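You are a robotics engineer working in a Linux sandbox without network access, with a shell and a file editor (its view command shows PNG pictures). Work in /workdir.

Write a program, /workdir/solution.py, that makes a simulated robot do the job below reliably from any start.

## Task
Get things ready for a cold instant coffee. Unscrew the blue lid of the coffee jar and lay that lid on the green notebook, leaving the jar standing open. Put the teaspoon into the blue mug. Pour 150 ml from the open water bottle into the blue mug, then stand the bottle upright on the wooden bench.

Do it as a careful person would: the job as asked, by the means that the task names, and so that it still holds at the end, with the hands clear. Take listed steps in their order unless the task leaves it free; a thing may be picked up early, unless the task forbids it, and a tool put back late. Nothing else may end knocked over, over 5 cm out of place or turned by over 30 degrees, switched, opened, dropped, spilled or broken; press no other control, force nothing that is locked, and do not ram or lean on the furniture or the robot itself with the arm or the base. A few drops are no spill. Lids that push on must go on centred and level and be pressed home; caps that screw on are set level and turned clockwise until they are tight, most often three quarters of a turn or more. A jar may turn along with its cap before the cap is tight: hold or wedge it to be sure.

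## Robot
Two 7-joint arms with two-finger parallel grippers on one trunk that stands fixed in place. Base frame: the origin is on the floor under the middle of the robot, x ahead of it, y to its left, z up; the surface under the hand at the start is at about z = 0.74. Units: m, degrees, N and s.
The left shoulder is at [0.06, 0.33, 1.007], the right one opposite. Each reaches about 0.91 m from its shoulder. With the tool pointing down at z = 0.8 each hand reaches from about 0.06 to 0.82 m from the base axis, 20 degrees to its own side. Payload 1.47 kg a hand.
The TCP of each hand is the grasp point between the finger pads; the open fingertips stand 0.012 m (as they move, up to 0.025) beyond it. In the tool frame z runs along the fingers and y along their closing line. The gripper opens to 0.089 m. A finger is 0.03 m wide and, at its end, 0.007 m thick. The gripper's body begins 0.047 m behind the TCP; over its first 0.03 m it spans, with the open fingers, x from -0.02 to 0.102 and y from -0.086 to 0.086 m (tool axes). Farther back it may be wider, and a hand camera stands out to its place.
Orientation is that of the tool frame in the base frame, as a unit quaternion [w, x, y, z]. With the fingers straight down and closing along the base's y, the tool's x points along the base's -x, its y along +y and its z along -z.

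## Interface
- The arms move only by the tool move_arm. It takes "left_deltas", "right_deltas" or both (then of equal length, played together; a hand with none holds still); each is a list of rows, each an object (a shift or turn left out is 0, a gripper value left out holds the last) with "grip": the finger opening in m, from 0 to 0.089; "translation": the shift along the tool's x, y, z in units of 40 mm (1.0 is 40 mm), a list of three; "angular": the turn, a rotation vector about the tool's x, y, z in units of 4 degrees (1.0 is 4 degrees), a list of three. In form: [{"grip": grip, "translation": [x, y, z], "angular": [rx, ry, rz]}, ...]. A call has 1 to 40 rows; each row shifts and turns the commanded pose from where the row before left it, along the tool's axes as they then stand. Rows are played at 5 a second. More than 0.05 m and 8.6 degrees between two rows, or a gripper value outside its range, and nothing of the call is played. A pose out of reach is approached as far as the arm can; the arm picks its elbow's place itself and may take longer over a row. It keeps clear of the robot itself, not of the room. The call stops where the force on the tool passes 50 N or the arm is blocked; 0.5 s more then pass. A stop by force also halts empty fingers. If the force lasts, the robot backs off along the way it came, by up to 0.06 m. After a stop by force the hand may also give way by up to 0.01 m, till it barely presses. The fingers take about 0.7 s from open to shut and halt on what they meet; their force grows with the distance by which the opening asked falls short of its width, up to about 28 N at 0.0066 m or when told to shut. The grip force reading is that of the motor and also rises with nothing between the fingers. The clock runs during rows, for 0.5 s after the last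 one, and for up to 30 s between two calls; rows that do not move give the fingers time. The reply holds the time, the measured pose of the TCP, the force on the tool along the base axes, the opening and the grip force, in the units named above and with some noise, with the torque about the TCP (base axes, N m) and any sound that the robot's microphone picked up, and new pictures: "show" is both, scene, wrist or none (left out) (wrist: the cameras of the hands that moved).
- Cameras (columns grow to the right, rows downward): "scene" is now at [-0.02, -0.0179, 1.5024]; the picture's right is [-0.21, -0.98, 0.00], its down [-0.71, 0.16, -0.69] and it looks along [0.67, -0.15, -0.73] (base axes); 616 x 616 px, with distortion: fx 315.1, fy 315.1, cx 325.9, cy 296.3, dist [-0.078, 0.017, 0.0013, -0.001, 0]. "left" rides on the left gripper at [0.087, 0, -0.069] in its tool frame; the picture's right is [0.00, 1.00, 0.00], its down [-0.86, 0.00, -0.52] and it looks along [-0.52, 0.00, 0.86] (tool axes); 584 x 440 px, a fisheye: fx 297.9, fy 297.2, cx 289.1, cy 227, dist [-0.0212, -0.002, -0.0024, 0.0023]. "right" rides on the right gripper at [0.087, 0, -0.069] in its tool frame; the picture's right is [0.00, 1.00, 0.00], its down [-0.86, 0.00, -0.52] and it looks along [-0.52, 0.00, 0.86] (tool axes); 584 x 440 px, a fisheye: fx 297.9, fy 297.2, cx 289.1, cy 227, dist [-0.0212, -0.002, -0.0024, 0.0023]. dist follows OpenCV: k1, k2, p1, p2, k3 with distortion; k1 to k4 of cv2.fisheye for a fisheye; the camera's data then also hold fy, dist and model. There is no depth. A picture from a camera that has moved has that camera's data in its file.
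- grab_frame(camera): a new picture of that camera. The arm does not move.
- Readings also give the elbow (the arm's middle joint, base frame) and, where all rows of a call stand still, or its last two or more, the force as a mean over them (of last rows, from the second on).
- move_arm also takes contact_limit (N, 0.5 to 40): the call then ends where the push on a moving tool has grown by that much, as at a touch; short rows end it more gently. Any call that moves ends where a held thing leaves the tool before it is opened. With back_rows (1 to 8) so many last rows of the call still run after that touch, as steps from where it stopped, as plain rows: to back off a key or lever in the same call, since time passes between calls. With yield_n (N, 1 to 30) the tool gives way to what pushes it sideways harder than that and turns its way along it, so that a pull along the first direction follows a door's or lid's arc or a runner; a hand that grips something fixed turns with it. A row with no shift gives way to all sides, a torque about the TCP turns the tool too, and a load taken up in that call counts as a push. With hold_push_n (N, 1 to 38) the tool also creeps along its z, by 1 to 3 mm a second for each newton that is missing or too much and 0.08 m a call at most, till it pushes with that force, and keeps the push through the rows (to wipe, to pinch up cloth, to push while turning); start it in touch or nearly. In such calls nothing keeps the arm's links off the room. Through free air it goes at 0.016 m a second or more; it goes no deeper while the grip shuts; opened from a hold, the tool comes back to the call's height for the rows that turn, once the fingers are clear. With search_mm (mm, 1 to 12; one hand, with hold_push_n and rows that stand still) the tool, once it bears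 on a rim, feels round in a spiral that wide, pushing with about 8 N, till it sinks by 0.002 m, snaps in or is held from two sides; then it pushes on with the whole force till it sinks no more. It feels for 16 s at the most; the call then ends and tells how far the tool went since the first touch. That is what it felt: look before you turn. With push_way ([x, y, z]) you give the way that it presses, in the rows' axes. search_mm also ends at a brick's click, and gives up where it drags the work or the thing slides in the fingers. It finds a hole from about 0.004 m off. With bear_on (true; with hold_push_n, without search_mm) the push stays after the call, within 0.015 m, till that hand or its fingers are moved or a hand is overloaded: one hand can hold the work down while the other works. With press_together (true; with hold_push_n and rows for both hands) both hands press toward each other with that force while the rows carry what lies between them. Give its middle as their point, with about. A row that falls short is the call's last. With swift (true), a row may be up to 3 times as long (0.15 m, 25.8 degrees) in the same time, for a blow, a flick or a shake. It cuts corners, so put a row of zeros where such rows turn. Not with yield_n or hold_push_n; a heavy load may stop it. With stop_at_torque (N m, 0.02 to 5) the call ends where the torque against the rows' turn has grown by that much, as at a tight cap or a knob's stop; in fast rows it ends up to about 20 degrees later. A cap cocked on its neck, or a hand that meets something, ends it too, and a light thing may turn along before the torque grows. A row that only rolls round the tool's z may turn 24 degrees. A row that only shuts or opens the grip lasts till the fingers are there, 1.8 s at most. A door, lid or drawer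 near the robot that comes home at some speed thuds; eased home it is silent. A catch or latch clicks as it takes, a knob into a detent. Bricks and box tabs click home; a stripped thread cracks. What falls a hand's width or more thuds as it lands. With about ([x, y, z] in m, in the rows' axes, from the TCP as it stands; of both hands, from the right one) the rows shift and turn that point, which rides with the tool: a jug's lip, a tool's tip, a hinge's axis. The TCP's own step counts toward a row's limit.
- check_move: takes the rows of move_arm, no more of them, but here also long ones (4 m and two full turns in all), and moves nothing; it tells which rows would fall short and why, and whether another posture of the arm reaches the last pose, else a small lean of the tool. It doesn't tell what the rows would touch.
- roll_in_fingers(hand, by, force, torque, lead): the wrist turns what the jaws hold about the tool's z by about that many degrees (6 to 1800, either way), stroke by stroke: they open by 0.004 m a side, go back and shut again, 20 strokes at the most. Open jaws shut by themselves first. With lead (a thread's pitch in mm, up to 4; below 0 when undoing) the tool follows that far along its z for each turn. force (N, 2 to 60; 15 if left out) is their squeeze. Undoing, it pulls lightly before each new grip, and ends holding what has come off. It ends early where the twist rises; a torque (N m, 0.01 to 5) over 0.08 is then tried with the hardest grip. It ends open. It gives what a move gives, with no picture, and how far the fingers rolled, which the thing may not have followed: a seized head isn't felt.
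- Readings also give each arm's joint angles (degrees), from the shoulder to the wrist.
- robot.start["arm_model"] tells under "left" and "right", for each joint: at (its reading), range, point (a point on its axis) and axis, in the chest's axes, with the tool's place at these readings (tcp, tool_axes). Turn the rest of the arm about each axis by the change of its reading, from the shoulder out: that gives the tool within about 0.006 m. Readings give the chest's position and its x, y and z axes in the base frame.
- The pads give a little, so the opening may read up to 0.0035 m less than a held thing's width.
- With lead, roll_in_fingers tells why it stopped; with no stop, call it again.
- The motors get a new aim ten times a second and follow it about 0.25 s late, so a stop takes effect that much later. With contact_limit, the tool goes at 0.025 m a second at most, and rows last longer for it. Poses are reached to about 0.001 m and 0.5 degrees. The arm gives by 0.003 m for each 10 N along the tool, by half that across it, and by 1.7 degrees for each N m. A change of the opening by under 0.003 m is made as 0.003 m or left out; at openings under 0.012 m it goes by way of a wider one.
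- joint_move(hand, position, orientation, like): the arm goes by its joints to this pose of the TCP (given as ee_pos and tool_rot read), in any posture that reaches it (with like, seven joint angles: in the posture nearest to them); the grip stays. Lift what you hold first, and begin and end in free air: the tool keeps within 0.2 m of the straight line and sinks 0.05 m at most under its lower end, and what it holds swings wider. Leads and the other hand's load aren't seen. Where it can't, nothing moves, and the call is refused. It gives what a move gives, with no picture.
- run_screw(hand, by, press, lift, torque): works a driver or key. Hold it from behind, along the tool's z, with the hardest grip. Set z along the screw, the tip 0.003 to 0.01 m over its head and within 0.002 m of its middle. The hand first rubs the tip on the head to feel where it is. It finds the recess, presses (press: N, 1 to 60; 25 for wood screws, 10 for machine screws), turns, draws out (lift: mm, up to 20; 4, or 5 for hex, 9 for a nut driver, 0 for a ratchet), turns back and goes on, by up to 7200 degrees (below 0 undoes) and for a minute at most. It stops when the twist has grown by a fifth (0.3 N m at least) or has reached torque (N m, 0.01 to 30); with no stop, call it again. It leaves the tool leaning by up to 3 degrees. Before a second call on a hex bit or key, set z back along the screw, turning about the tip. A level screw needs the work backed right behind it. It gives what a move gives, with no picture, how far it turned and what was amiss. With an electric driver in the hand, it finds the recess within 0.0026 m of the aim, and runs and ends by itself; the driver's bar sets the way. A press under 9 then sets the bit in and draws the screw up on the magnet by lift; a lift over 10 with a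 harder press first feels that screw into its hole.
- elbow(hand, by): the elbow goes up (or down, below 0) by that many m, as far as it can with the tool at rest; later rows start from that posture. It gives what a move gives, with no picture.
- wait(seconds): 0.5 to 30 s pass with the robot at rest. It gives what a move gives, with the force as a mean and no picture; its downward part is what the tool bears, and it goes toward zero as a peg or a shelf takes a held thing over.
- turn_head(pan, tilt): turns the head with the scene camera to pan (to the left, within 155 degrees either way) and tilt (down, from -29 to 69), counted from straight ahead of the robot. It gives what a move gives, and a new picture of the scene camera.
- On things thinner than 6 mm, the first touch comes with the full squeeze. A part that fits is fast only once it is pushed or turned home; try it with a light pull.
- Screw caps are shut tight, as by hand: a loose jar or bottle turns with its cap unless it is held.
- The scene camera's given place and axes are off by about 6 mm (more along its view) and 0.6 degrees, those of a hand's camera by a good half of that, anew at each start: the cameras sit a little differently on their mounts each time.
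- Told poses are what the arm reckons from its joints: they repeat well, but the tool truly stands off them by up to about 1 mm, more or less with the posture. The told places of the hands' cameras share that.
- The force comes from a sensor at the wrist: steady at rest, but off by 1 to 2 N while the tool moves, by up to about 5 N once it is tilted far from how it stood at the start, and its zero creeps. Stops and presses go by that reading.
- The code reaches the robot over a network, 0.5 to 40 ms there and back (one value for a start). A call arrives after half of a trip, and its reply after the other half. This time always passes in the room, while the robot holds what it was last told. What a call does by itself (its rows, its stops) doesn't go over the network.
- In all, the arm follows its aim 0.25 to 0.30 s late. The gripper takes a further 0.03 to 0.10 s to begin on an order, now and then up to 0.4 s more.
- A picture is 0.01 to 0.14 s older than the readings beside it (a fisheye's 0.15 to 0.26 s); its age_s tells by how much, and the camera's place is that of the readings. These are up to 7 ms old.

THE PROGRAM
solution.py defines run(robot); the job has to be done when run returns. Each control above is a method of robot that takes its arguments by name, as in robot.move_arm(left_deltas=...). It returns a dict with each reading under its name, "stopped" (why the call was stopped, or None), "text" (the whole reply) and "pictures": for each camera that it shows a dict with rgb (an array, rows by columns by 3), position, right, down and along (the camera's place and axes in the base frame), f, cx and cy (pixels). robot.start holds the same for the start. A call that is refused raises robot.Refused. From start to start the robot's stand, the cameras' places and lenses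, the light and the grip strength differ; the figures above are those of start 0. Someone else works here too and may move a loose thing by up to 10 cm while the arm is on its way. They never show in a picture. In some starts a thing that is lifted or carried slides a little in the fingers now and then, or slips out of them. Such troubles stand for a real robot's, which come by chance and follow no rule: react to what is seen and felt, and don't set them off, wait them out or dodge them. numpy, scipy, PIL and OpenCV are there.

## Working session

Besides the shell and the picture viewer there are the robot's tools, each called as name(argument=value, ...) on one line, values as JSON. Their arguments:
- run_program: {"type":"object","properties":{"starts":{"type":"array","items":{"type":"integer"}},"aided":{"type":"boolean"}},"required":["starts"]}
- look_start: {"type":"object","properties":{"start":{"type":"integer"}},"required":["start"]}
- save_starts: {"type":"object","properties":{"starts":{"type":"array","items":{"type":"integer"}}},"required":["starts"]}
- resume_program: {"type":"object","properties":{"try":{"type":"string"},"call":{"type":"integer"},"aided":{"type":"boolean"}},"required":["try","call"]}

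Start 0 reads:
time: 0.0
left_ee_pos: [0.372, 0.1236, 1.0791]
left_tool_rot: [0.0, 0.001, 1.0, 0.001]
left_ft_force: [0.0, 0.0, 0.0]
left_ft_torque: [0.0, 0.0, 0.0]
left_finger_gap: 0.0888
left_grip_force: 0.1
left_joint angles: [40.4, -20.4, -5.6, 118.7, -2.1, 81.6, -144.6]
left_elbow: [0.023, 0.368, 1.3]
right_ee_pos: [0.3441, -0.187, 1.1055]
right_tool_rot: [0.0, 0.001, 1.0, 0.0]
right_ft_force: [0.0, 0.0, 0.0]
right_ft_torque: [0.0, 0.0, 0.0]
right_finger_gap: 0.0888
right_grip_force: 0.0
right_joint angles: [63.2, -34.7, -24.9, 121.7, -13.9, 90.4, -137.7]
right_elbow: [0.022, -0.4539, 1.275]
chest position: [-0.0001, 0.0001, 1.0071]
chest axes: [[1.0, -0.0002, 0.0], [0.0002, 1.0, 0.0], [0.0, 0.0, 1.0]]
head pan, tilt: [-12.3, 46.7]
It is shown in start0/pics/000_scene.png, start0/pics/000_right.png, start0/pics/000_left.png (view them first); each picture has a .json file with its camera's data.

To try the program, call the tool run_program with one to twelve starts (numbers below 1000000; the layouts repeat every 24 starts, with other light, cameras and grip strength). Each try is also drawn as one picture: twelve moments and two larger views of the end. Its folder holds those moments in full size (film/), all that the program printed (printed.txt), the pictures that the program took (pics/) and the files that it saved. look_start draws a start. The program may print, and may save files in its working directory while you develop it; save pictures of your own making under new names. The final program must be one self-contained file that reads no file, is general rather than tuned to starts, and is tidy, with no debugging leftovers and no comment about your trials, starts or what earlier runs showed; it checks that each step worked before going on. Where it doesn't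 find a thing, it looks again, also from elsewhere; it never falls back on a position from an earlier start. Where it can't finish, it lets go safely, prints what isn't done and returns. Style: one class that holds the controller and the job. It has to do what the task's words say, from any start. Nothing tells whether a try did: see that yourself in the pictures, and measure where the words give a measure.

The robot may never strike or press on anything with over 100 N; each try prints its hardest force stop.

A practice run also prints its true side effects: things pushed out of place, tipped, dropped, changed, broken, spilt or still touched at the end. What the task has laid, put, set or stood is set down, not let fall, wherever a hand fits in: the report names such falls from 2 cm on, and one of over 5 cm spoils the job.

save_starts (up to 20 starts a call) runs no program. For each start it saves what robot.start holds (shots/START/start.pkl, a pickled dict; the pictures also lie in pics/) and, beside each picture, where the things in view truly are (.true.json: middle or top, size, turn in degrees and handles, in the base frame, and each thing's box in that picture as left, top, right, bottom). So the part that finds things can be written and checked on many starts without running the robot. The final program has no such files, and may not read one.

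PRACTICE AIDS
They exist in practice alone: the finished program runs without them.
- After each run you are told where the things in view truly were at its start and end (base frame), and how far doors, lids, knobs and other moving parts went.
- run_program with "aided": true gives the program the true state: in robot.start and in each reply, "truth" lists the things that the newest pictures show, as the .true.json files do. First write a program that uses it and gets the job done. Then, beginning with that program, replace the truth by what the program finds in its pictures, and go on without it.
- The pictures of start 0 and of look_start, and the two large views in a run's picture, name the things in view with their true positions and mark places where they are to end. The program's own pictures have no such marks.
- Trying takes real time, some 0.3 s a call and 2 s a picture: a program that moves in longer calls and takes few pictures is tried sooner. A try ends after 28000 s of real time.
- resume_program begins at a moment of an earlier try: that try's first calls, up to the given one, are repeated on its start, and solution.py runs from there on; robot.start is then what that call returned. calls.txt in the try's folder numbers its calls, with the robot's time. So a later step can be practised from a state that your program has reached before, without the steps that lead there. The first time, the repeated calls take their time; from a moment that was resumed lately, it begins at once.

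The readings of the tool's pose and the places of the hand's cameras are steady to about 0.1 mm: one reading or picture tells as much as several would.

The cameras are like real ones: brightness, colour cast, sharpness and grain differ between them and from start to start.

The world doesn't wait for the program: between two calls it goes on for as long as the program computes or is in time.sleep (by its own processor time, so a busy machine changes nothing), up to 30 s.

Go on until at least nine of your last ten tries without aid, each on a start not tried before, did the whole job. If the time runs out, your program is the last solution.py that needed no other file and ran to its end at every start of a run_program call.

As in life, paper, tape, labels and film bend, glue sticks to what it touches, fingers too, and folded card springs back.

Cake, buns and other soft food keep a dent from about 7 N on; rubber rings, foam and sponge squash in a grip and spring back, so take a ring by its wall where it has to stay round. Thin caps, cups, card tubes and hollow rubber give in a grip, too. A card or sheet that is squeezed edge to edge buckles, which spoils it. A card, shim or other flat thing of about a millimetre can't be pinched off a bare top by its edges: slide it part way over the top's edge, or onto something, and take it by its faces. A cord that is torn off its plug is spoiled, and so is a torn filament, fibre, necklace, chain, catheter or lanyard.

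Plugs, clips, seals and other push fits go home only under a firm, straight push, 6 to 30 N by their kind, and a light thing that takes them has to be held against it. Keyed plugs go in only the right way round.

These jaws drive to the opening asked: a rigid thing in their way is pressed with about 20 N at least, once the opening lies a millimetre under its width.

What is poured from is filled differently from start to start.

```bash
cd /workdir; ls -laR . | head -50; nproc; free -g; python3 -c "import cv2, numpy, scipy; print(cv2.__version__, numpy.__version__, scipy.__version__)"; cat start0/pics/*.json
```

```text
.:
total 16
drwxr-xr-x  4 agent agent 4096 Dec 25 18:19 .
drwxr-xr-x 22 root  root  4096 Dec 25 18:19 ..
drwxr-xr-x  2 agent agent 4096 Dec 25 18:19 pics
drwxr-xr-x  3 agent agent 4096 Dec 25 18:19 start0

./pics:
total 8
drwxr-xr-x 2 agent agent 4096 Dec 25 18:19 .
drwxr-xr-x 4 agent agent 4096 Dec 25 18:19 ..

./start0:
total 12
drwxr-xr-x 3 agent agent 4096 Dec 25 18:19 .
drwxr-xr-x 4 agent agent 4096 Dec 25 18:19 ..
drwxr-xr-x 2 agent agent 4096 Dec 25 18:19 pics

./start0/pics:
total 1288
drwxr-xr-x 2 agent agent   4096 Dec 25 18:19 .
drwxr-xr-x 3 agent agent   4096 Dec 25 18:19 ..
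-rw-r--r-- 1 agent agent    270 Jan  1  1970 000_left.json
-rw-r--r-- 1 agent agent 354798 Jan  1  1970 000_left.png
-rw-r--r-- 1 agent agent    275 Jan  1  1970 000_right.json
-rw-r--r-- 1 agent agent 378351 Jan  1  1970 000_right.png
-rw-r--r-- 1 agent agent    274 Jan  1  1970 000_scene.json
-rw-r--r-- 1 agent agent 560971 Jan  1  1970 000_scene.png
2
               total        used        free      shared  buff/cache   available
Mem:               3           0           3           0           0           3
Swap:              0           0           0
4.12.0 2.3.5 1.16.1
{"position": [0.2857, 0.1244, 1.1485], "right": [0.0014, 1.0, 0.0023], "down": [0.855, -0.0023, 0.5186], "along": [0.5186, 0.0012, -0.855], "f": 297.9, "cx": 289.1, "cy": 227.0, "fy": 297.2, "dist": [-0.0212, -0.002, -0.0024, 0.0023], "model": "fisheye", "age_s": 0.193}{"position": [0.2572, -0.1878, 1.1746], "right": [0.0014, 1.0, -0.0002], "down": [0.8557, -0.0011, 0.5176], "along": [0.5176, -0.0008, -0.8557], "f": 297.9, "cx": 289.1, "cy": 227.0, "fy": 297.2, "dist": [-0.0212, -0.002, -0.0024, 0.0023], "model": "fisheye", "age_s": 0.203}{"position": [-0.02, -0.0179, 1.5024], "right": [-0.2139, -0.9769, 0.0], "down": [-0.711, 0.1556, -0.6858], "along": [0.6699, -0.1467, -0.7278], "f": 315.1, "cx": 325.9, "cy": 296.3, "fy": 315.1, "dist": [-0.078, 0.017, 0.0013, -0.001, 0], "model": "radial", "age_s": 0.124}
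```

View /workdir/start0/pics/000_scene.png

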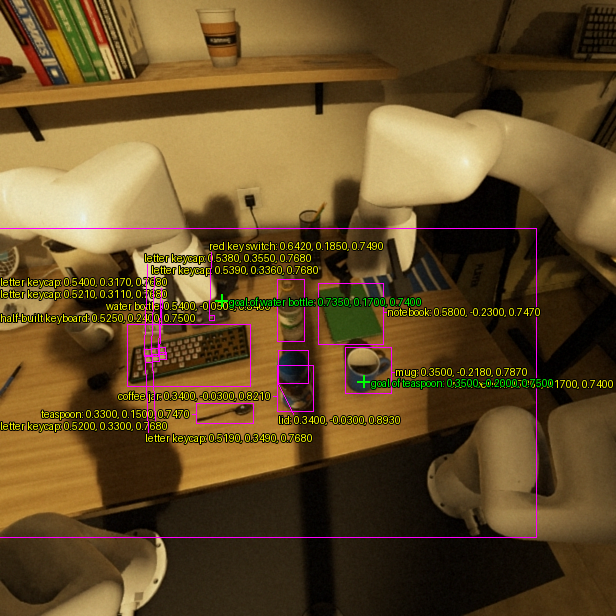

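View /workdir/start0/pics/000_right.png

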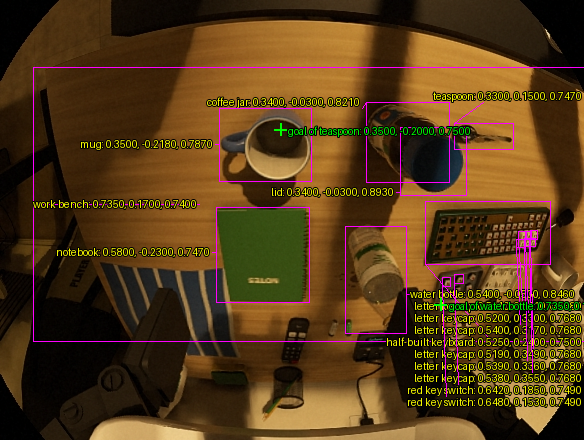

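View /workdir/start0/pics/000_left.png

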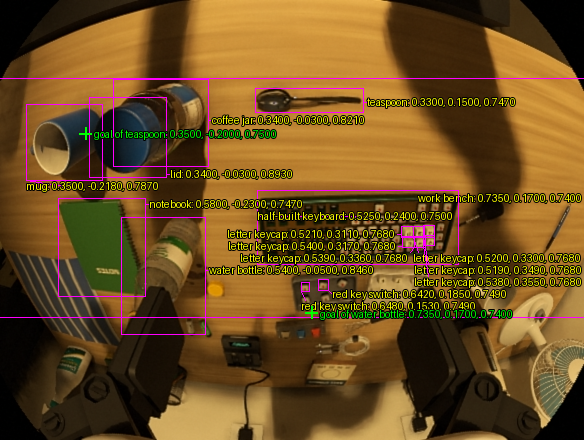

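save_starts(starts=[0,1,2,3,4,5,6,7,8,9,10,11,12,13,14,15,16,17,18,19])

```text
shots/0: start.pkl, pics/000_scene.true.json, pics/000_right.true.json, pics/000_left.true.json
shots/1: start.pkl, pics/000_scene.true.json, pics/000_right.true.json, pics/000_left.true.json
shots/2: start.pkl, pics/000_scene.true.json, pics/000_right.true.json, pics/000_left.true.json
shots/3: start.pkl, pics/000_scene.true.json, pics/000_right.true.json, pics/000_left.true.json
shots/4: start.pkl, pics/000_scene.true.json, pics/000_right.true.json, pics/000_left.true.json
shots/5: start.pkl, pics/000_scene.true.json, pics/000_right.true.json, pics/000_left.true.json
shots/6: start.pkl, pics/000_scene.true.json, pics/000_right.true.json, pics/000_left.true.json
shots/7: start.pkl, pics/000_scene.true.json, pics/000_right.true.json, pics/000_left.true.json
shots/8: start.pkl, pics/000_scene.true.json, pics/000_right.true.json, pics/000_left.true.json
shots/9: start.pkl, pics/000_scene.true.json, pics/000_right.true.json, pics/000_left.true.json
shots/10: start.pkl, pics/000_scene.true.json, pics/000_right.true.json, pics/000_left.true.json
shots/11: start.pkl, pics/000_scene.true.json, pics/000_right.true.json, pics/000_left.true.json
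shots/12: start.pkl, pics/000_scene.true.json, pics/000_right.true.json, pics/000_left.true.json
shots/13: start.pkl, pics/000_scene.true.json, pics/000_right.true.json, pics/000_left.true.json
shots/14: start.pkl, pics/000_scene.true.json, pics/000_right.true.json, pics/000_left.true.json
shots/15: start.pkl, pics/000_scene.true.json, pics/000_right.true.json, pics/000_left.true.json
shots/16: start.pkl, pics/000_scene.true.json, pics/000_right.true.json, pics/000_left.true.json
shots/17: start.pkl, pics/000_scene.true.json, pics/000_right.true.json, pics/000_left.true.json
shots/18: start.pkl, pics/000_scene.true.json, pics/000_right.true.json, pics/000_left.true.json
shots/19: start.pkl, pics/000_scene.true.json, pics/000_right.true.json, pics/000_left.true.json
```

save_starts(starts=[20,21,22,23,24,25,26,27,28,29,30,31,32,33,34,35,36,37,38,39])

```text
shots/20: start.pkl, pics/000_scene.true.json, pics/000_right.true.json, pics/000_left.true.json
shots/21: start.pkl, pics/000_scene.true.json, pics/000_right.true.json, pics/000_left.true.json
shots/22: start.pkl, pics/000_scene.true.json, pics/000_right.true.json, pics/000_left.true.json
shots/23: start.pkl, pics/000_scene.true.json, pics/000_right.true.json, pics/000_left.true.json
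shots/24: start.pkl, pics/000_scene.true.json, pics/000_right.true.json, pics/000_left.true.json
shots/25: start.pkl, pics/000_scene.true.json, pics/000_right.true.json, pics/000_left.true.json
shots/26: start.pkl, pics/000_scene.true.json, pics/000_right.true.json, pics/000_left.true.json
shots/27: start.pkl, pics/000_scene.true.json, pics/000_right.true.json, pics/000_left.true.json
shots/28: start.pkl, pics/000_scene.true.json, pics/000_right.true.json, pics/000_left.true.json
shots/29: start.pkl, pics/000_scene.true.json, pics/000_right.true.json, pics/000_left.true.json
shots/30: start.pkl, pics/000_scene.true.json, pics/000_right.true.json, pics/000_left.true.json
shots/31: start.pkl, pics/000_scene.true.json, pics/000_right.true.json, pics/000_left.true.json
shots/32: start.pkl, pics/000_scene.true.json, pics/000_right.true.json, pics/000_left.true.json
shots/33: start.pkl, pics/000_scene.true.json, pics/000_right.true.json, pics/000_left.true.json
shots/34: start.pkl, pics/000_scene.true.json, pics/000_right.true.json, pics/000_left.true.json
shots/35: start.pkl, pics/000_scene.true.json, pics/000_right.true.json, pics/000_left.true.json
shots/36: start.pkl, pics/000_scene.true.json, pics/000_right.true.json, pics/000_left.true.json
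shots/37: start.pkl, pics/000_scene.true.json, pics/000_right.true.json, pics/000_left.true.json
shots/38: start.pkl, pics/000_scene.true.json, pics/000_right.true.json, pics/000_left.true.json
shots/39: start.pkl, pics/000_scene.true.json, pics/000_right.true.json, pics/000_left.true.json
```

```bash
cd /workdir; ls -R shots/0; cat shots/0/pics/000_scene.true.json; python3 -c "
import pickle
d=pickle.load(open('shots/0/start.pkl','rb'))
for k,v in d.items():
    if k=='pictures':
        for c,p in v.items(): print(c,{a:(b if a!='rgb' else b.shape) for a,b in p.items()})
    else: print(k,repr(v))
"
```

```text
shots/0:
pics
start.pkl

shots/0/pics:
000_left.json
000_left.png
000_left.true.json
000_right.json
000_right.png
000_right.true.json
000_scene.json
000_scene.png
000_scene.true.json
{"time_s": 0.0, "things": [{"name": "coffee jar", "centre": [0.34, -0.03, 0.821], "size": [0.08, 0.08, 0.163], "yaw": -90.0, "tilt": 0, "foot_top_z": [0.74, 0.903], "box": [277, 365, 313, 411]}, {"name": "teaspoon", "centre": [0.33, 0.15, 0.747], "size": [0.14, 0.029, 0.014], "yaw": -90.0, "tilt": 0, "foot_top_z": [0.74, 0.754], "handles": [[0.33, 0.169, 0.747]], "box": [196, 403, 253, 423]}, {"name": "mug", "centre": [0.35, -0.218, 0.787], "size": [0.116, 0.078, 0.095], "yaw": -90.0, "tilt": 0, "foot_top_z": [0.74, 0.835], "handles": [[0.35, -0.272, 0.795]], "box": [345, 347, 391, 393]}, {"name": "water bottle", "centre": [0.54, -0.05, 0.846], "size": [0.064, 0.064, 0.213], "yaw": -90.0, "tilt": 0, "foot_top_z": [0.74, 0.953], "box": [277, 279, 304, 341]}, {"name": "work bench", "top": [0.735, 0.17, 0.74], "size": [1.54, 0.59], "yaw": -90.0, "box": [-7, 228, 536, 537]}, {"name": "lid", "centre": [0.34, -0.03, 0.893], "size": [0.066, 0.065, 0.026], "yaw": -90.0, "tilt": 0, "foot_top_z":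 [0.88, 0.906], "box": [278, 350, 308, 383]}, {"name": "half-built keyboard", "centre": [0.525, 0.24, 0.75], "size": [0.32, 0.111, 0.02], "yaw": -87.0, "tilt": 0, "foot_top_z": [0.74, 0.76], "box": [127, 324, 250, 386]}, {"name": "letter keycap", "centre": [0.521, 0.311, 0.768], "size": [0.017, 0.017, 0.01], "yaw": -90.0, "tilt": 0, "foot_top_z": [0.763, 0.773], "box": [159, 352, 166, 359]}, {"name": "letter keycap", "centre": [0.52, 0.33, 0.768], "size": [0.017, 0.017, 0.01], "yaw": -90.0, "tilt": 0, "foot_top_z": [0.763, 0.773], "box": [152, 354, 159, 361]}, {"name": "letter keycap", "centre": [0.54, 0.317, 0.768], "size": [0.017, 0.017, 0.01], "yaw": -90.0, "tilt": 0, "foot_top_z": [0.763, 0.773], "box": [158, 347, 165, 354]}, {"name": "letter keycap", "centre": [0.519, 0.349, 0.768], "size": [0.017, 0.017, 0.01], "yaw": -90.0, "tilt": 0, "foot_top_z": [0.763, 0.773], "box": [145, 355, 152, 362]}, {"name": "letter keycap", "centre": [0.539, 0.336, 0.768], "size": [0.017, 0.017, 0.01], "yaw": -90.0, "tilt": 0, "foot_top_z": [0.763, 0.773], "box": [151, 348, 158, 356]}, {"name": "letter keycap", "centre": [0.538, 0.355, 0.768], "size": [0.017, 0.017, 0.01], "yaw": -90.0, "tilt": 0, "foot_top_z": [0.763, 0.773], "box": [144, 349, 151, 356]}, {"name": "red key switch", "centre": [0.642, 0.185, 0.749], "size": [0.016, 0.016, 0.011], "yaw": -96.0, "tilt": 0, "foot_top_z": [0.744, 0.755], "box": [209, 315, 214, 320]}, {"name": "red key switch", "centre": [0.648, 0.153, 0.749], "size": [0.016, 0.016, 0.011], "yaw": -85.0, "tilt": 0, "foot_top_z": [0.744, 0.755]}, {"name": "notebook", "centre": [0.58, -0.23, 0.747], "size": [0.155, 0.21, 0.013], "yaw": -90.0, "tilt": 0, "foot_top_z": [0.74, 0.754], "box": [318, 283, 383, 344]}]}stopped None
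text 'time: 0.0\nleft_ee_pos: [0.372, 0.1236, 1.0791]\nleft_tool_rot: [0.0, 0.001, 1.0, 0.001]\nleft_ft_force: [0.0, 0.0, 0.0]\nleft_ft_torque: [0.0, 0.0, 0.0]\nleft_finger_gap: 0.0888\nleft_grip_force: 0.1\nleft_joint angles: [40.4, -20.4, -5.6, 118.7, -2.1, 81.6, -144.6]\nleft_elbow: [0.023, 0.368, 1.3]\nright_ee_pos: [0.3441, -0.187, 1.1055]\nright_tool_rot: [0.0, 0.001, 1.0, 0.0]\nright_ft_force: [0.0, 0.0, 0.0]\nright_ft_torque: [0.0, 0.0, 0.0]\nright_finger_gap: 0.0888\nright_grip_force: 0.0\nright_joint angles: [63.2, -34.7, -24.9, 121.7, -13.9, 90.4, -137.7]\nright_elbow: [0.022, -0.4539, 1.275]\nchest position: [-0.0001, 0.0001, 1.0071]\nchest axes: [[1.0, -0.0002, 0.0], [0.0002, 1.0, 0.0], [0.0, 0.0, 1.0]]\nhead pan, tilt: [-12.3, 46.7]'
time 0.0
left_ee_pos [0.372, 0.1236, 1.0791]
left_tool_rot [0.0, 0.001, 1.0, 0.001]
left_ft_force [0.0, 0.0, 0.0]
left_ft_torque [0.0, 0.0, 0.0]
left_finger_gap 0.0888
left_grip_force 0.1
left_joint angles [40.4, -20.4, -5.6, 118.7, -2.1, 81.6, -144.6]
left_elbow [0.023, 0.368, 1.3]
right_ee_pos [0.3441, -0.187, 1.1055]
right_tool_rot [0.0, 0.001, 1.0, 0.0]
right_ft_force [0.0, 0.0, 0.0]
right_ft_torque [0.0, 0.0, 0.0]
right_finger_gap 0.0888
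right_grip_force 0.0
right_joint angles [63.2, -34.7, -24.9, 121.7, -13.9, 90.4, -137.7]
right_elbow [0.022, -0.4539, 1.275]
chest position [-0.0001, 0.0001, 1.0071]
chest axes [[1.0, -0.0002, 0.0], [0.0002, 1.0, 0.0], [0.0, 0.0, 1.0]]
head pan, tilt [-12.3, 46.7]
scene {'position': array([-0.02  , -0.0179,  1.5024]), 'right': array([-0.2139, -0.9769,  0.    ]), 'down': array([-0.711 ,  0.1556, -0.6858]), 'along': array([ 0.6699, -0.1467, -0.7278]), 'f': 315.1, 'cx': 325.9, 'cy': 296.3, 'fy': 315.1, 'dist': array([-0.078 ,  0.017 ,  0.0013, -0.001 ,  0.    ]), 'model': 'radial', 'age_s': 0.124, 'rgb': (616, 616, 3)}
right {'position': array([ 0.2572, -0.1878,  1.1746]), 'right': array([ 1.4e-03,  1.0e+00, -2.0e-04]), 'down': array([ 0.8557, -0.0011,  0.5176]), 'along': array([ 5.176e-01, -8.000e-04, -8.557e-01]), 'f': 297.9, 'cx': 289.1, 'cy': 227.0, 'fy': 297.2, 'dist': array([-0.0212, -0.002 , -0.0024,  0.0023]), 'model': 'fisheye', 'age_s': 0.203, 'rgb': (440, 584, 3)}
left {'position': array([0.2857, 0.1244, 1.1485]), 'right': array([0.0014, 1.    , 0.0023]), 'down': array([ 0.855 , -0.0023,  0.5186]), 'along': array([ 0.5186,  0.0012, -0.855 ]), 'f': 297.9, 'cx': 289.1, 'cy': 227.0, 'fy': 297.2, 'dist': array([-0.0212, -0.002 , -0.0024,  0.0023]), 'model': 'fisheye', 'age_s': 0.193, 'rgb': (440, 584, 3)}
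arm_model {'left': {'at': [40.36, -20.35, -5.57, 118.74, -2.08, 81.57, -144.62], 'range': [[-175.0, 175.0], [-116.0, 118.0], [-175.0, 175.0], [-3.0, 181.0], [-175.0, 175.0], [-95.0, 178.0], [-175.0, 175.0]], 'point': [[0.06, 0.33, 0.0], [0.06, 0.33, 0.0], [-0.0176, 0.396, 0.2747], [0.023, 0.3681, 0.2929], [0.3099, 0.1673, 0.319], [0.3099, 0.1673, 0.319], [0.3719, 0.1235, 0.2219]], 'axis': [[0.0, 0.0, -1.0], [0.6476, 0.762, 0.0], [0.265, -0.2252, -0.9376], [0.5752, 0.8173, -0.0338], [-0.806, 0.5733, 0.1474], [0.5798, 0.8147, 0.002], [-0.0005, -0.0021, 1.0]], 'slides': [False, False, False, False, False, False, False], 'tcp': [0.3719, 0.1238, 0.0722], 'tool_axes': [[-1.0, 0.001, -0.0005], [0.001, 1.0, 0.0021], [0.0005, 0.0021, -1.0]]}, 'right': {'at': [63.23, -34.69, -24.93, 121.74, -13.88, 90.41, -137.71], 'range': [[-175.0, 175.0], [-116.0, 118.0], [-175.0, 175.0], [-3.0, 181.0], [-175.0, 175.0], [-95.0, 178.0], [-175.0, 175.0]], 'point': [[0.06, -0.33, 0.0], [0.06, -0.33, 0.0], [-0.0151, -0.4789, 0.2409], [0.0223, -0.4539, 0.268], [0.288, -0.2378, 0.3454], [0.288, -0.2378, 0.3454], [0.3443, -0.1868, 0.2484]], 'axis': [[0.0, 0.0, 1.0], [-0.8928, 0.4505, 0.0], [-0.2564, -0.5081, 0.8222], [-0.6535, 0.7179, 0.2399], [0.7405, 0.672, 0.0063], [-0.672, 0.7405, 0.0], [-0.0005, -0.0005, -1.0]], 'slides': [False, False, False, False, False, False, False], 'tcp': [0.3442, -0.1869, 0.0986], 'tool_axes': [[-1.0, 0.0011, 0.0005], [0.0011, 1.0, -0.0005], [-0.0005, -0.0005, -1.0]]}}
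```

```bash
cd /workdir; cat > tab.py <<'E'
import json,pickle,sys
for s in range(40):
    t={}
    for c in ['scene','left','right']:
        for th in json.load(open(f'shots/{s}/pics/000_{c}.true.json'))['things']:
            t.setdefault(th['name'],th)
    d=pickle.load(open(f'shots/{s}/start.pkl','rb'))
    print(s, d['left_ee_pos'],d['right_ee_pos'],d['head pan, tilt'], d['chest position'])
    for n in t:
        if 'keycap' in n or 'switch' in n: continue
        th=t[n]
        print('    ',n,th.get('centre',th.get('top')),th['size'],th['yaw'],th.get('foot_top_z'),th.get('handles',''))
E
python3 tab.py | head -230
```

```text
0 [0.372, 0.1236, 1.0791] [0.3441, -0.187, 1.1055] [-12.3, 46.7] [-0.0001, 0.0001, 1.0071]
     coffee jar [0.34, -0.03, 0.821] [0.08, 0.08, 0.163] -90.0 [0.74, 0.903] 
     teaspoon [0.33, 0.15, 0.747] [0.14, 0.029, 0.014] -90.0 [0.74, 0.754] [[0.33, 0.169, 0.747]]
     mug [0.35, -0.218, 0.787] [0.116, 0.078, 0.095] -90.0 [0.74, 0.835] [[0.35, -0.272, 0.795]]
     water bottle [0.54, -0.05, 0.846] [0.064, 0.064, 0.213] -90.0 [0.74, 0.953] 
     work bench [0.735, 0.17, 0.74] [1.54, 0.59] -90.0 None 
     lid [0.34, -0.03, 0.893] [0.066, 0.065, 0.026] -90.0 [0.88, 0.906] 
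     half-built keyboard [0.525, 0.24, 0.75] [0.32, 0.111, 0.02] -87.0 [0.74, 0.76] 
     notebook [0.58, -0.23, 0.747] [0.155, 0.21, 0.013] -90.0 [0.74, 0.754] 
1 [0.3187, 0.2281, 1.1542] [0.386, -0.0646, 1.0731] [-7.5, 46.8] [0.0, 0.0, 1.007]
     coffee jar [0.34, 0.07, 0.821] [0.08, 0.08, 0.163] -90.0 [0.74, 0.903] 
     teaspoon [0.33, 0.25, 0.747] [0.14, 0.029, 0.014] -90.0 [0.74, 0.754] [[0.33, 0.269, 0.747]]
     mug [0.35, -0.118, 0.787] [0.116, 0.078, 0.095] -90.0 [0.74, 0.835] [[0.35, -0.172, 0.795]]
     water bottle [0.54, 0.05, 0.846] [0.064, 0.064, 0.213] -90.0 [0.74, 0.953] 
     work bench [0.735, 0.27, 0.74] [1.54, 0.59] -90.0 None 
     lid [0.34, 0.07, 0.893] [0.066, 0.065, 0.026] -90.0 [0.88, 0.906] 
     notebook [0.58, -0.13, 0.747] [0.155, 0.21, 0.013] -90.0 [0.74, 0.754] 
2 [0.3633, 0.1462, 1.118] [0.3771, -0.1038, 1.1501] [-13.4, 52.6] [0.0, -0.0001, 1.0071]
     coffee jar [0.34, 0.02, 0.821] [0.08, 0.08, 0.163] -90.0 [0.74, 0.903] 
     teaspoon [0.33, 0.2, 0.747] [0.14, 0.029, 0.014] -90.0 [0.74, 0.754] [[0.33, 0.219, 0.747]]
     mug [0.35, -0.168, 0.787] [0.116, 0.078, 0.095] -90.0 [0.74, 0.835] [[0.35, -0.222, 0.795]]
     water bottle [0.54, 0.0, 0.846] [0.064, 0.064, 0.213] -90.0 [0.74, 0.953] 
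     work bench [0.735, 0.22, 0.74] [1.54, 0.59] -90.0 None 
     lid [0.34, 0.02, 0.893] [0.066, 0.065, 0.026] -90.0 [0.88, 0.906] 
     half-built keyboard [0.525, 0.29, 0.75] [0.32, 0.111, 0.02] -87.0 [0.74, 0.76] 
3 [0.3761, 0.1084, 1.1165] [0.3394, -0.1949, 1.1166] [-8.6, 48.1] [-0.0001, -0.0, 1.0072]
     coffee jar [0.34, -0.03, 0.821] [0.08, 0.08, 0.163] -90.0 [0.74, 0.903] 
     teaspoon [0.33, 0.15, 0.747] [0.14, 0.029, 0.014] -90.0 [0.74, 0.754] [[0.33, 0.169, 0.747]]
     mug [0.35, -0.218, 0.787] [0.116, 0.078, 0.095] -90.0 [0.74, 0.835] [[0.35, -0.272, 0.795]]
     water bottle [0.54, -0.05, 0.846] [0.064, 0.064, 0.213] -90.0 [0.74, 0.953] 
     work bench [0.735, 0.17, 0.74] [1.54, 0.59] -90.0 None 
     lid [0.34, -0.03, 0.893] [0.066, 0.065, 0.026] -90.0 [0.88, 0.906] 
     half-built keyboard [0.525, 0.24, 0.75] [0.32, 0.111, 0.02] -87.0 [0.74, 0.76] 
     notebook [0.58, -0.23, 0.747] [0.155, 0.21, 0.013] -90.0 [0.74, 0.754] 
4 [0.4095, 0.2165, 1.0882] [0.4855, -0.0882, 1.1331] [-4.5, 63.6] [-0.0001, 0.0001, 1.0072]
     coffee jar [0.34, 0.07, 0.821] [0.08, 0.08, 0.163] -90.0 [0.74, 0.903] 
     teaspoon [0.33, 0.25, 0.747] [0.14, 0.029, 0.014] -90.0 [0.74, 0.754] [[0.33, 0.269, 0.747]]
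     mug [0.35, -0.118, 0.787] [0.116, 0.078, 0.095] -90.0 [0.74, 0.835] [[0.35, -0.172, 0.795]]
     water bottle [0.54, 0.05, 0.846] [0.064, 0.064, 0.213] -90.0 [0.74, 0.953] 
     work bench [0.735, 0.27, 0.74] [1.54, 0.59] -90.0 None 
     lid [0.34, 0.07, 0.893] [0.066, 0.065, 0.026] -90.0 [0.88, 0.906] Traceback (most recent call last):
  File "/workdir/tab.py", line 12, in <module>
    print('    ',n,th.get('centre',th.get('top')),th['size'],th['yaw'],th.get('foot_top_z'),th.get('handles',''))
                                                  ~~^^^^^^^^
KeyError: 'size'
```

```bash
cd /workdir; cat > mont.py <<'E'
import sys,cv2,numpy as np
def mont(files,cols,out,scale=1.0):
    ims=[cv2.imread(f) for f in files]
    ims=[cv2.resize(i,None,fx=scale,fy=scale,interpolation=cv2.INTER_AREA if scale<1 else cv2.INTER_CUBIC) for i in ims]
    h=max(i.shape[0] for i in ims);w=max(i.shape[1] for i in ims)
    rows=(len(ims)+cols-1)//cols
    M=np.zeros((h*rows,w*cols,3),np.uint8)
    for k,i in enumerate(ims):
        M[k//cols*h:k//cols*h+i.shape[0],k%cols*w:k%cols*w+i.shape[1]]=i
        cv2.putText(M,files[k][-30:],(k%cols*w+3,k//cols*h+14),0,0.45,(0,255,255),1)
    cv2.imwrite(out,M)
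if __name__=='__main__':
    mont(sys.argv[4:],int(sys.argv[2]),sys.argv[1],float(sys.argv[3]))
E
mkdir -p v; python3 mont.py v/a.png 3 1 shots/{0,1,2,3,4,5}/pics/000_scene.png
```

```text
(no output)
```

View /workdir/v/a.png

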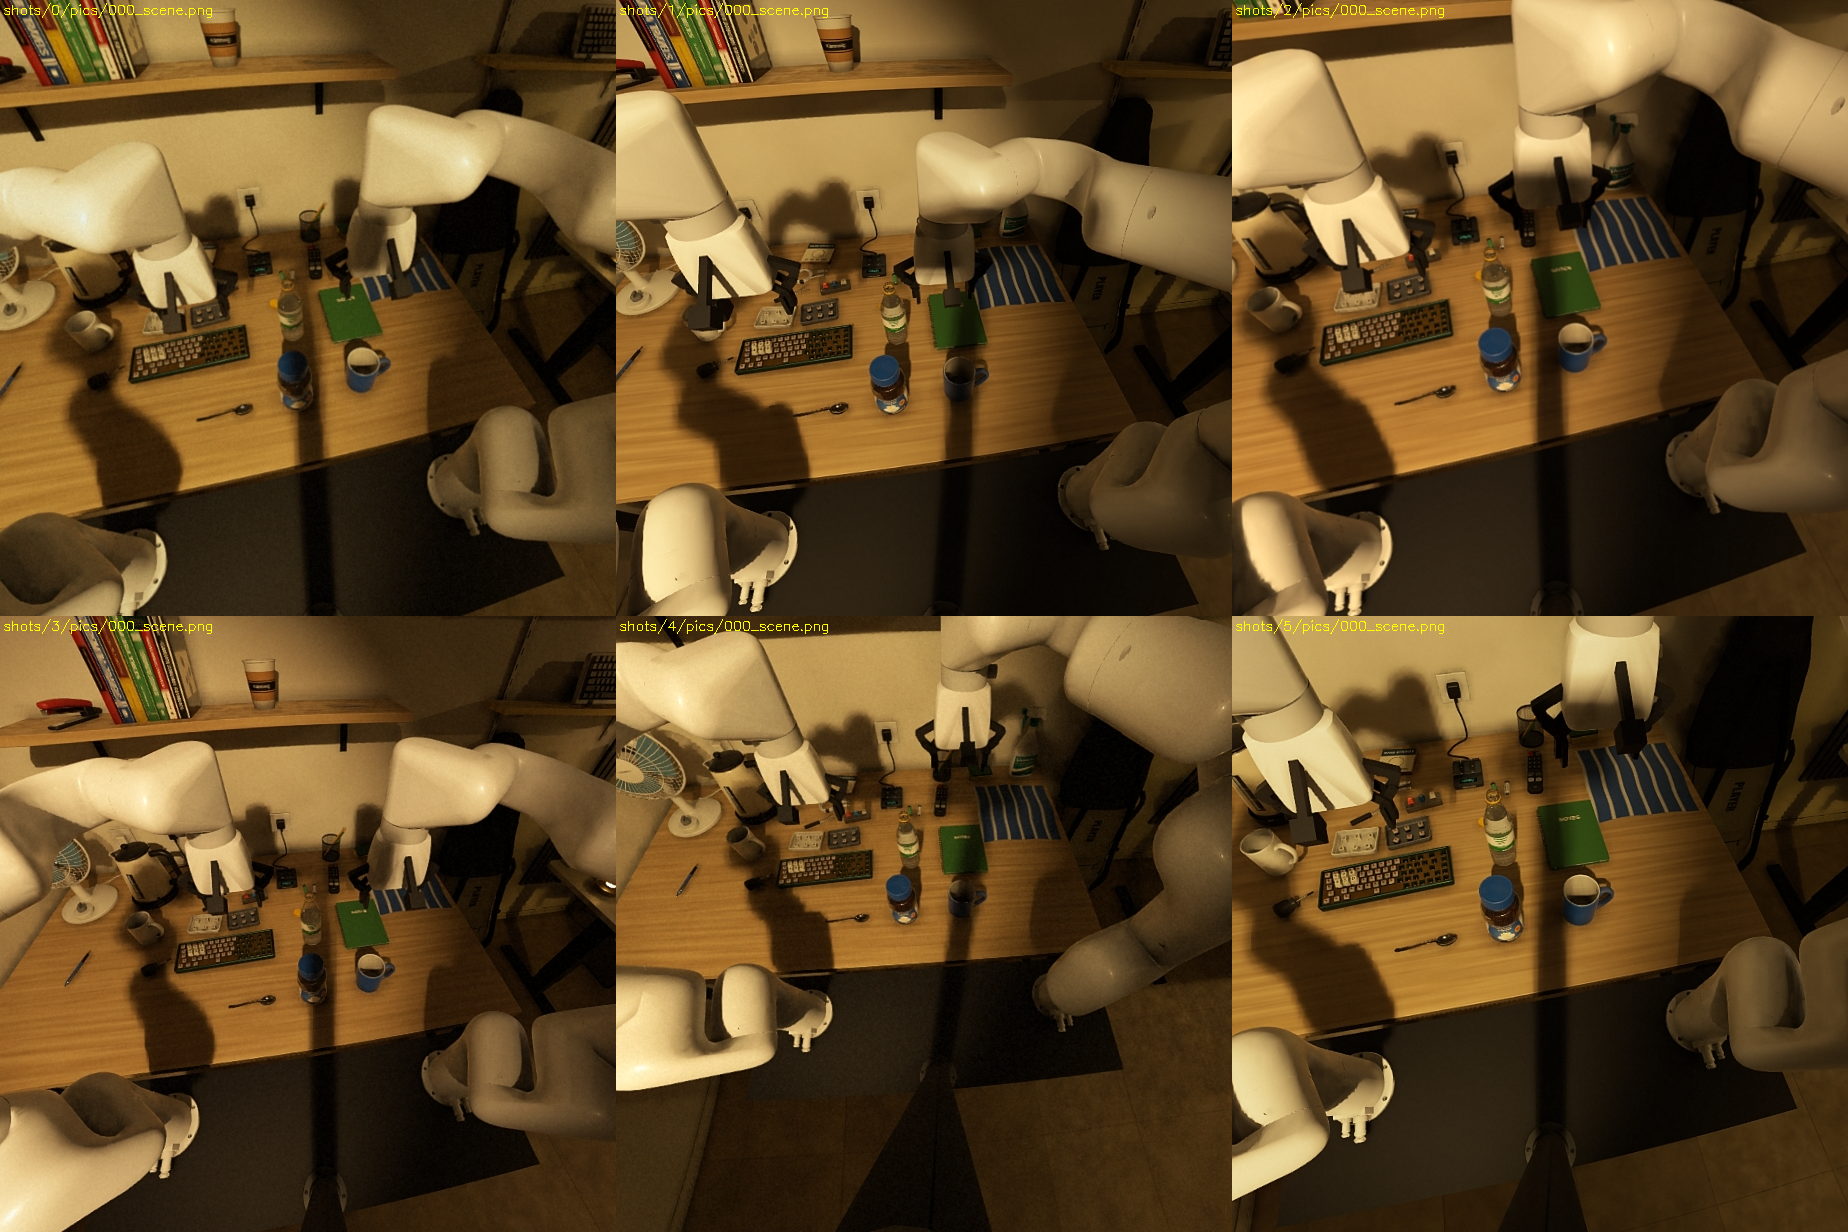

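```bash
cd /workdir; cat > tab.py <<'E'
import json,pickle,sys
for s in range(40):
    t={}
    for c in ['scene','left','right']:
        for th in json.load(open(f'shots/{s}/pics/000_{c}.true.json'))['things']:
            t.setdefault(th['name'],th)
    d=pickle.load(open(f'shots/{s}/start.pkl','rb'))
    P=d['pictures']
    print(s, [round(x,2) for x in d['left_ee_pos']+d['right_ee_pos']],d['head pan, tilt'], 'f',P['scene']['f'],P['left']['f'],P['left']['model'],P['left']['rgb'].shape,P['scene']['rgb'].shape)
    print('     ',' | '.join(f"{n[:6]} {t[n].get('centre',t[n].get('top'))[:2]} {t[n].get('yaw')}" for n in ['coffee jar','teaspoon','mug','water bottle','notebook'] if n in t), [n for n in t if n not in ['coffee jar','teaspoon','mug','water bottle','notebook','lid','work bench','letter keycap','red key switch','half-built keyboard']])
E
python3 tab.py 
```

```text
0 [0.37, 0.12, 1.08, 0.34, -0.19, 1.11] [-12.3, 46.7] f 315.1 297.9 fisheye (440, 584, 3) (616, 616, 3)
      coffee [0.34, -0.03] -90.0 | teaspo [0.33, 0.15] -90.0 | mug [0.35, -0.218] -90.0 | water  [0.54, -0.05] -90.0 | notebo [0.58, -0.23] -90.0 []
1 [0.32, 0.23, 1.15, 0.39, -0.06, 1.07] [-7.5, 46.8] f 314.9 297.9 fisheye (440, 584, 3) (616, 616, 3)
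      coffee [0.34, 0.07] -90.0 | teaspo [0.33, 0.25] -90.0 | mug [0.35, -0.118] -90.0 | water  [0.54, 0.05] -90.0 | notebo [0.58, -0.13] -90.0 []
2 [0.36, 0.15, 1.12, 0.38, -0.1, 1.15] [-13.4, 52.6] f 353.7 297.9 fisheye (440, 584, 3) (616, 616, 3)
      coffee [0.34, 0.02] -90.0 | teaspo [0.33, 0.2] -90.0 | mug [0.35, -0.168] -90.0 | water  [0.54, 0.0] -90.0 []
3 [0.38, 0.11, 1.12, 0.34, -0.19, 1.12] [-8.6, 48.1] f 272.0 297.9 fisheye (440, 584, 3) (616, 616, 3)
      coffee [0.34, -0.03] -90.0 | teaspo [0.33, 0.15] -90.0 | mug [0.35, -0.218] -90.0 | water  [0.54, -0.05] -90.0 | notebo [0.58, -0.23] -90.0 []
4 [0.41, 0.22, 1.09, 0.49, -0.09, 1.13] [-4.5, 63.6] f 269.2 297.9 fisheye (440, 584, 3) (616, 616, 3)
      coffee [0.34, 0.07] -90.0 | teaspo [0.33, 0.25] -90.0 | mug [0.35, -0.118] -90.0 | water  [0.54, 0.05] -90.0 | notebo [0.58, -0.13] -90.0 ['fn key socket']
5 [0.35, 0.18, 1.11, 0.36, -0.15, 1.17] [-10.9, 61.6] f 360.6 297.9 fisheye (440, 584, 3) (616, 616, 3)
      coffee [0.34, 0.02] -90.0 | teaspo [0.33, 0.2] -90.0 | mug [0.35, -0.168] -90.0 | water  [0.54, 0.0] -90.0 []
6 [0.36, 0.15, 1.1, 0.36, -0.16, 1.11] [-22.4, 59.5] f 285.4 297.9 fisheye (440, 584, 3) (616, 616, 3)
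      coffee [0.34, -0.03] -90.0 | teaspo [0.33, 0.15] -90.0 | mug [0.35, -0.218] -90.0 | water  [0.54, -0.05] -90.0 | notebo [0.58, -0.23] -90.0 []
7 [0.4, 0.23, 1.08, 0.38, -0.08, 1.12] [-5.7, 44.8] f 273.8 297.9 fisheye (440, 584, 3) (616, 616, 3)
      coffee [0.34, 0.07] -90.0 | teaspo [0.33, 0.25] -90.0 | mug [0.35, -0.118] -90.0 | water  [0.54, 0.05] -90.0 []
8 [0.36, 0.15, 1.15, 0.36, -0.16, 1.11] [-10.6, 62.1] f 302.4 297.9 fisheye (440, 584, 3) (616, 616, 3)
      coffee [0.34, 0.02] -90.0 | teaspo [0.33, 0.2] -90.0 | mug [0.35, -0.168] -90.0 | water  [0.54, 0.0] -90.0 | notebo [0.58, -0.18] -90.0 []
9 [0.43, 0.16, 1.07, 0.36, -0.15, 1.15] [-18.4, 47.9] f 310.8 297.9 fisheye (440, 584, 3) (616, 616, 3)
      coffee [0.34, -0.03] -90.0 | teaspo [0.33, 0.15] -90.0 | mug [0.35, -0.218] -90.0 | water  [0.54, -0.05] -90.0 ['fn key socket', 'alt key socket', 'left key socket', 'right key socket', 'quote key socket', 'letter l key socket']
10 [0.34, 0.2, 1.11, 0.38, -0.11, 1.12] [-7.1, 53.3] f 277.1 297.9 fisheye (440, 584, 3) (616, 616, 3)
      coffee [0.34, 0.07] -90.0 | teaspo [0.33, 0.25] -90.0 | mug [0.35, -0.118] -90.0 | water  [0.54, 0.05] -90.0 | notebo [0.58, -0.13] -90.0 []
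11 [0.36, 0.15, 1.17, 0.37, -0.12, 1.17] [-7.9, 55.2] f 301.0 297.9 fisheye (440, 584, 3) (616, 616, 3)
      coffee [0.34, 0.02] -90.0 | teaspo [0.33, 0.2] -90.0 | mug [0.35, -0.168] -90.0 | water  [0.54, 0.0] -90.0 []
12 [0.36, 0.16, 1.16, 0.36, -0.14, 1.08] [-13.0, 49.1] f 371.7 297.9 fisheye (440, 584, 3) (616, 616, 3)
      coffee [0.34, -0.03] -90.0 | teaspo [0.33, 0.15] -90.0 | mug [0.35, -0.218] -90.0 | water  [0.54, -0.05] -90.0 | notebo [0.58, -0.23] -90.0 []
13 [0.4, 0.23, 1.07, 0.51, -0.08, 1.08] [-8.4, 50.6] f 327.3 297.9 fisheye (440, 584, 3) (616, 616, 3)
      coffee [0.34, 0.07] -90.0 | teaspo [0.33, 0.25] -90.0 | mug [0.35, -0.118] -90.0 | water  [0.54, 0.05] -90.0 | notebo [0.58, -0.13] -90.0 ['down key socket']
14 [0.36, 0.14, 1.16, 0.38, -0.1, 1.12] [-13.0, 60.0] f 291.6 297.9 fisheye (440, 584, 3) (616, 616, 3)
      coffee [0.34, 0.02] -90.0 | teaspo [0.33, 0.2] -90.0 | mug [0.35, -0.168] -90.0 | water  [0.54, 0.0] -90.0 | notebo [0.58, -0.18] -90.0 []
15 [0.31, 0.23, 1.17, 0.37, -0.12, 1.11] [-8.0, 57.9] f 337.5 297.9 fisheye (440, 584, 3) (616, 616, 3)
      coffee [0.34, 0.07] -90.0 | teaspo [0.33, 0.25] -90.0 | mug [0.35, -0.118] -90.0 | water  [0.54, 0.05] -90.0 | notebo [0.58, -0.13] -90.0 []
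16 [0.4, 0.23, 1.1, 0.43, -0.18, 1.07] [-7.9, 54.6] f 318.1 297.9 fisheye (440, 584, 3) (616, 616, 3)
      coffee [0.34, 0.02] -90.0 | teaspo [0.33, 0.2] -90.0 | mug [0.35, -0.168] -90.0 | water  [0.54, 0.0] -90.0 | notebo [0.58, -0.18] -90.0 []
17 [0.4, 0.24, 1.09, 0.38, -0.1, 1.17] [-1.6, 46.3] f 278.1 297.9 fisheye (440, 584, 3) (616, 616, 3)
      coffee [0.34, 0.07] -90.0 | teaspo [0.33, 0.25] -90.0 | mug [0.35, -0.118] -90.0 | water  [0.54, 0.05] -90.0 []
18 [0.36, 0.16, 1.09, 0.37, -0.11, 1.15] [-14.2, 56.9] f 340.6 297.9 fisheye (440, 584, 3) (616, 616, 3)
      coffee [0.34, 0.02] -90.0 | teaspo [0.33, 0.2] -90.0 | mug [0.35, -0.168] -90.0 | water  [0.54, 0.0] -90.0 []
19 [0.37, 0.14, 1.08, 0.38, -0.11, 1.15] [-13.7, 59.1] f 368.4 297.9 fisheye (440, 584, 3) (616, 616, 3)
      coffee [0.34, 0.02] -90.0 | teaspo [0.33, 0.2] -90.0 | mug [0.35, -0.168] -90.0 | water  [0.54, 0.0] -90.0 []
20 [0.4, 0.23, 1.08, 0.37, -0.14, 1.16] [-16.6, 50.8] f 288.5 297.9 fisheye (440, 584, 3) (616, 616, 3)
      coffee [0.34, 0.02] -90.0 | teaspo [0.33, 0.2] -90.0 | mug [0.35, -0.168] -90.0 | water  [0.54, 0.0] -90.0 []
21 [0.42, 0.2, 1.1, 0.37, -0.14, 1.12] [-11.7, 51.5] f 367.6 297.9 fisheye (440, 584, 3) (616, 616, 3)
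      coffee [0.34, 0.02] -90.0 | teaspo [0.33, 0.2] -90.0 | mug [0.35, -0.168] -90.0 | water  [0.54, 0.0] -90.0 []
22 [0.36, 0.16, 1.14, 0.36, -0.15, 1.08] [-13.3, 54.5] f 356.3 297.9 fisheye (440, 584, 3) (616, 616, 3)
      coffee [0.34, 0.02] -90.0 | teaspo [0.33, 0.2] -90.0 | mug [0.35, -0.168] -90.0 | water  [0.54, 0.0] -90.0 | notebo [0.58, -0.18] -90.0 []
23 [0.35, 0.17, 1.15, 0.36, -0.16, 1.14] [-11.5, 56.1] f 341.0 297.9 fisheye (440, 584, 3) (616, 616, 3)
      coffee [0.34, 0.02] -90.0 | teaspo [0.33, 0.2] -90.0 | mug [0.35, -0.168] -90.0 | water  [0.54, 0.0] -90.0 []Traceback (most recent call last):
  File "/workdir/tab.py", line 9, in <module>
    print(s, [round(x,2) for x in d['left_ee_pos']+d['right_ee_pos']],d['head pan, tilt'], 'f',P['scene']['f'],P['left']['f'],P['left']['model'],P['left']['rgb'].shape,P['scene']['rgb'].shape)
                                                                      ~^^^^^^^^^^^^^^^^^^
KeyError: 'head pan, tilt'
```

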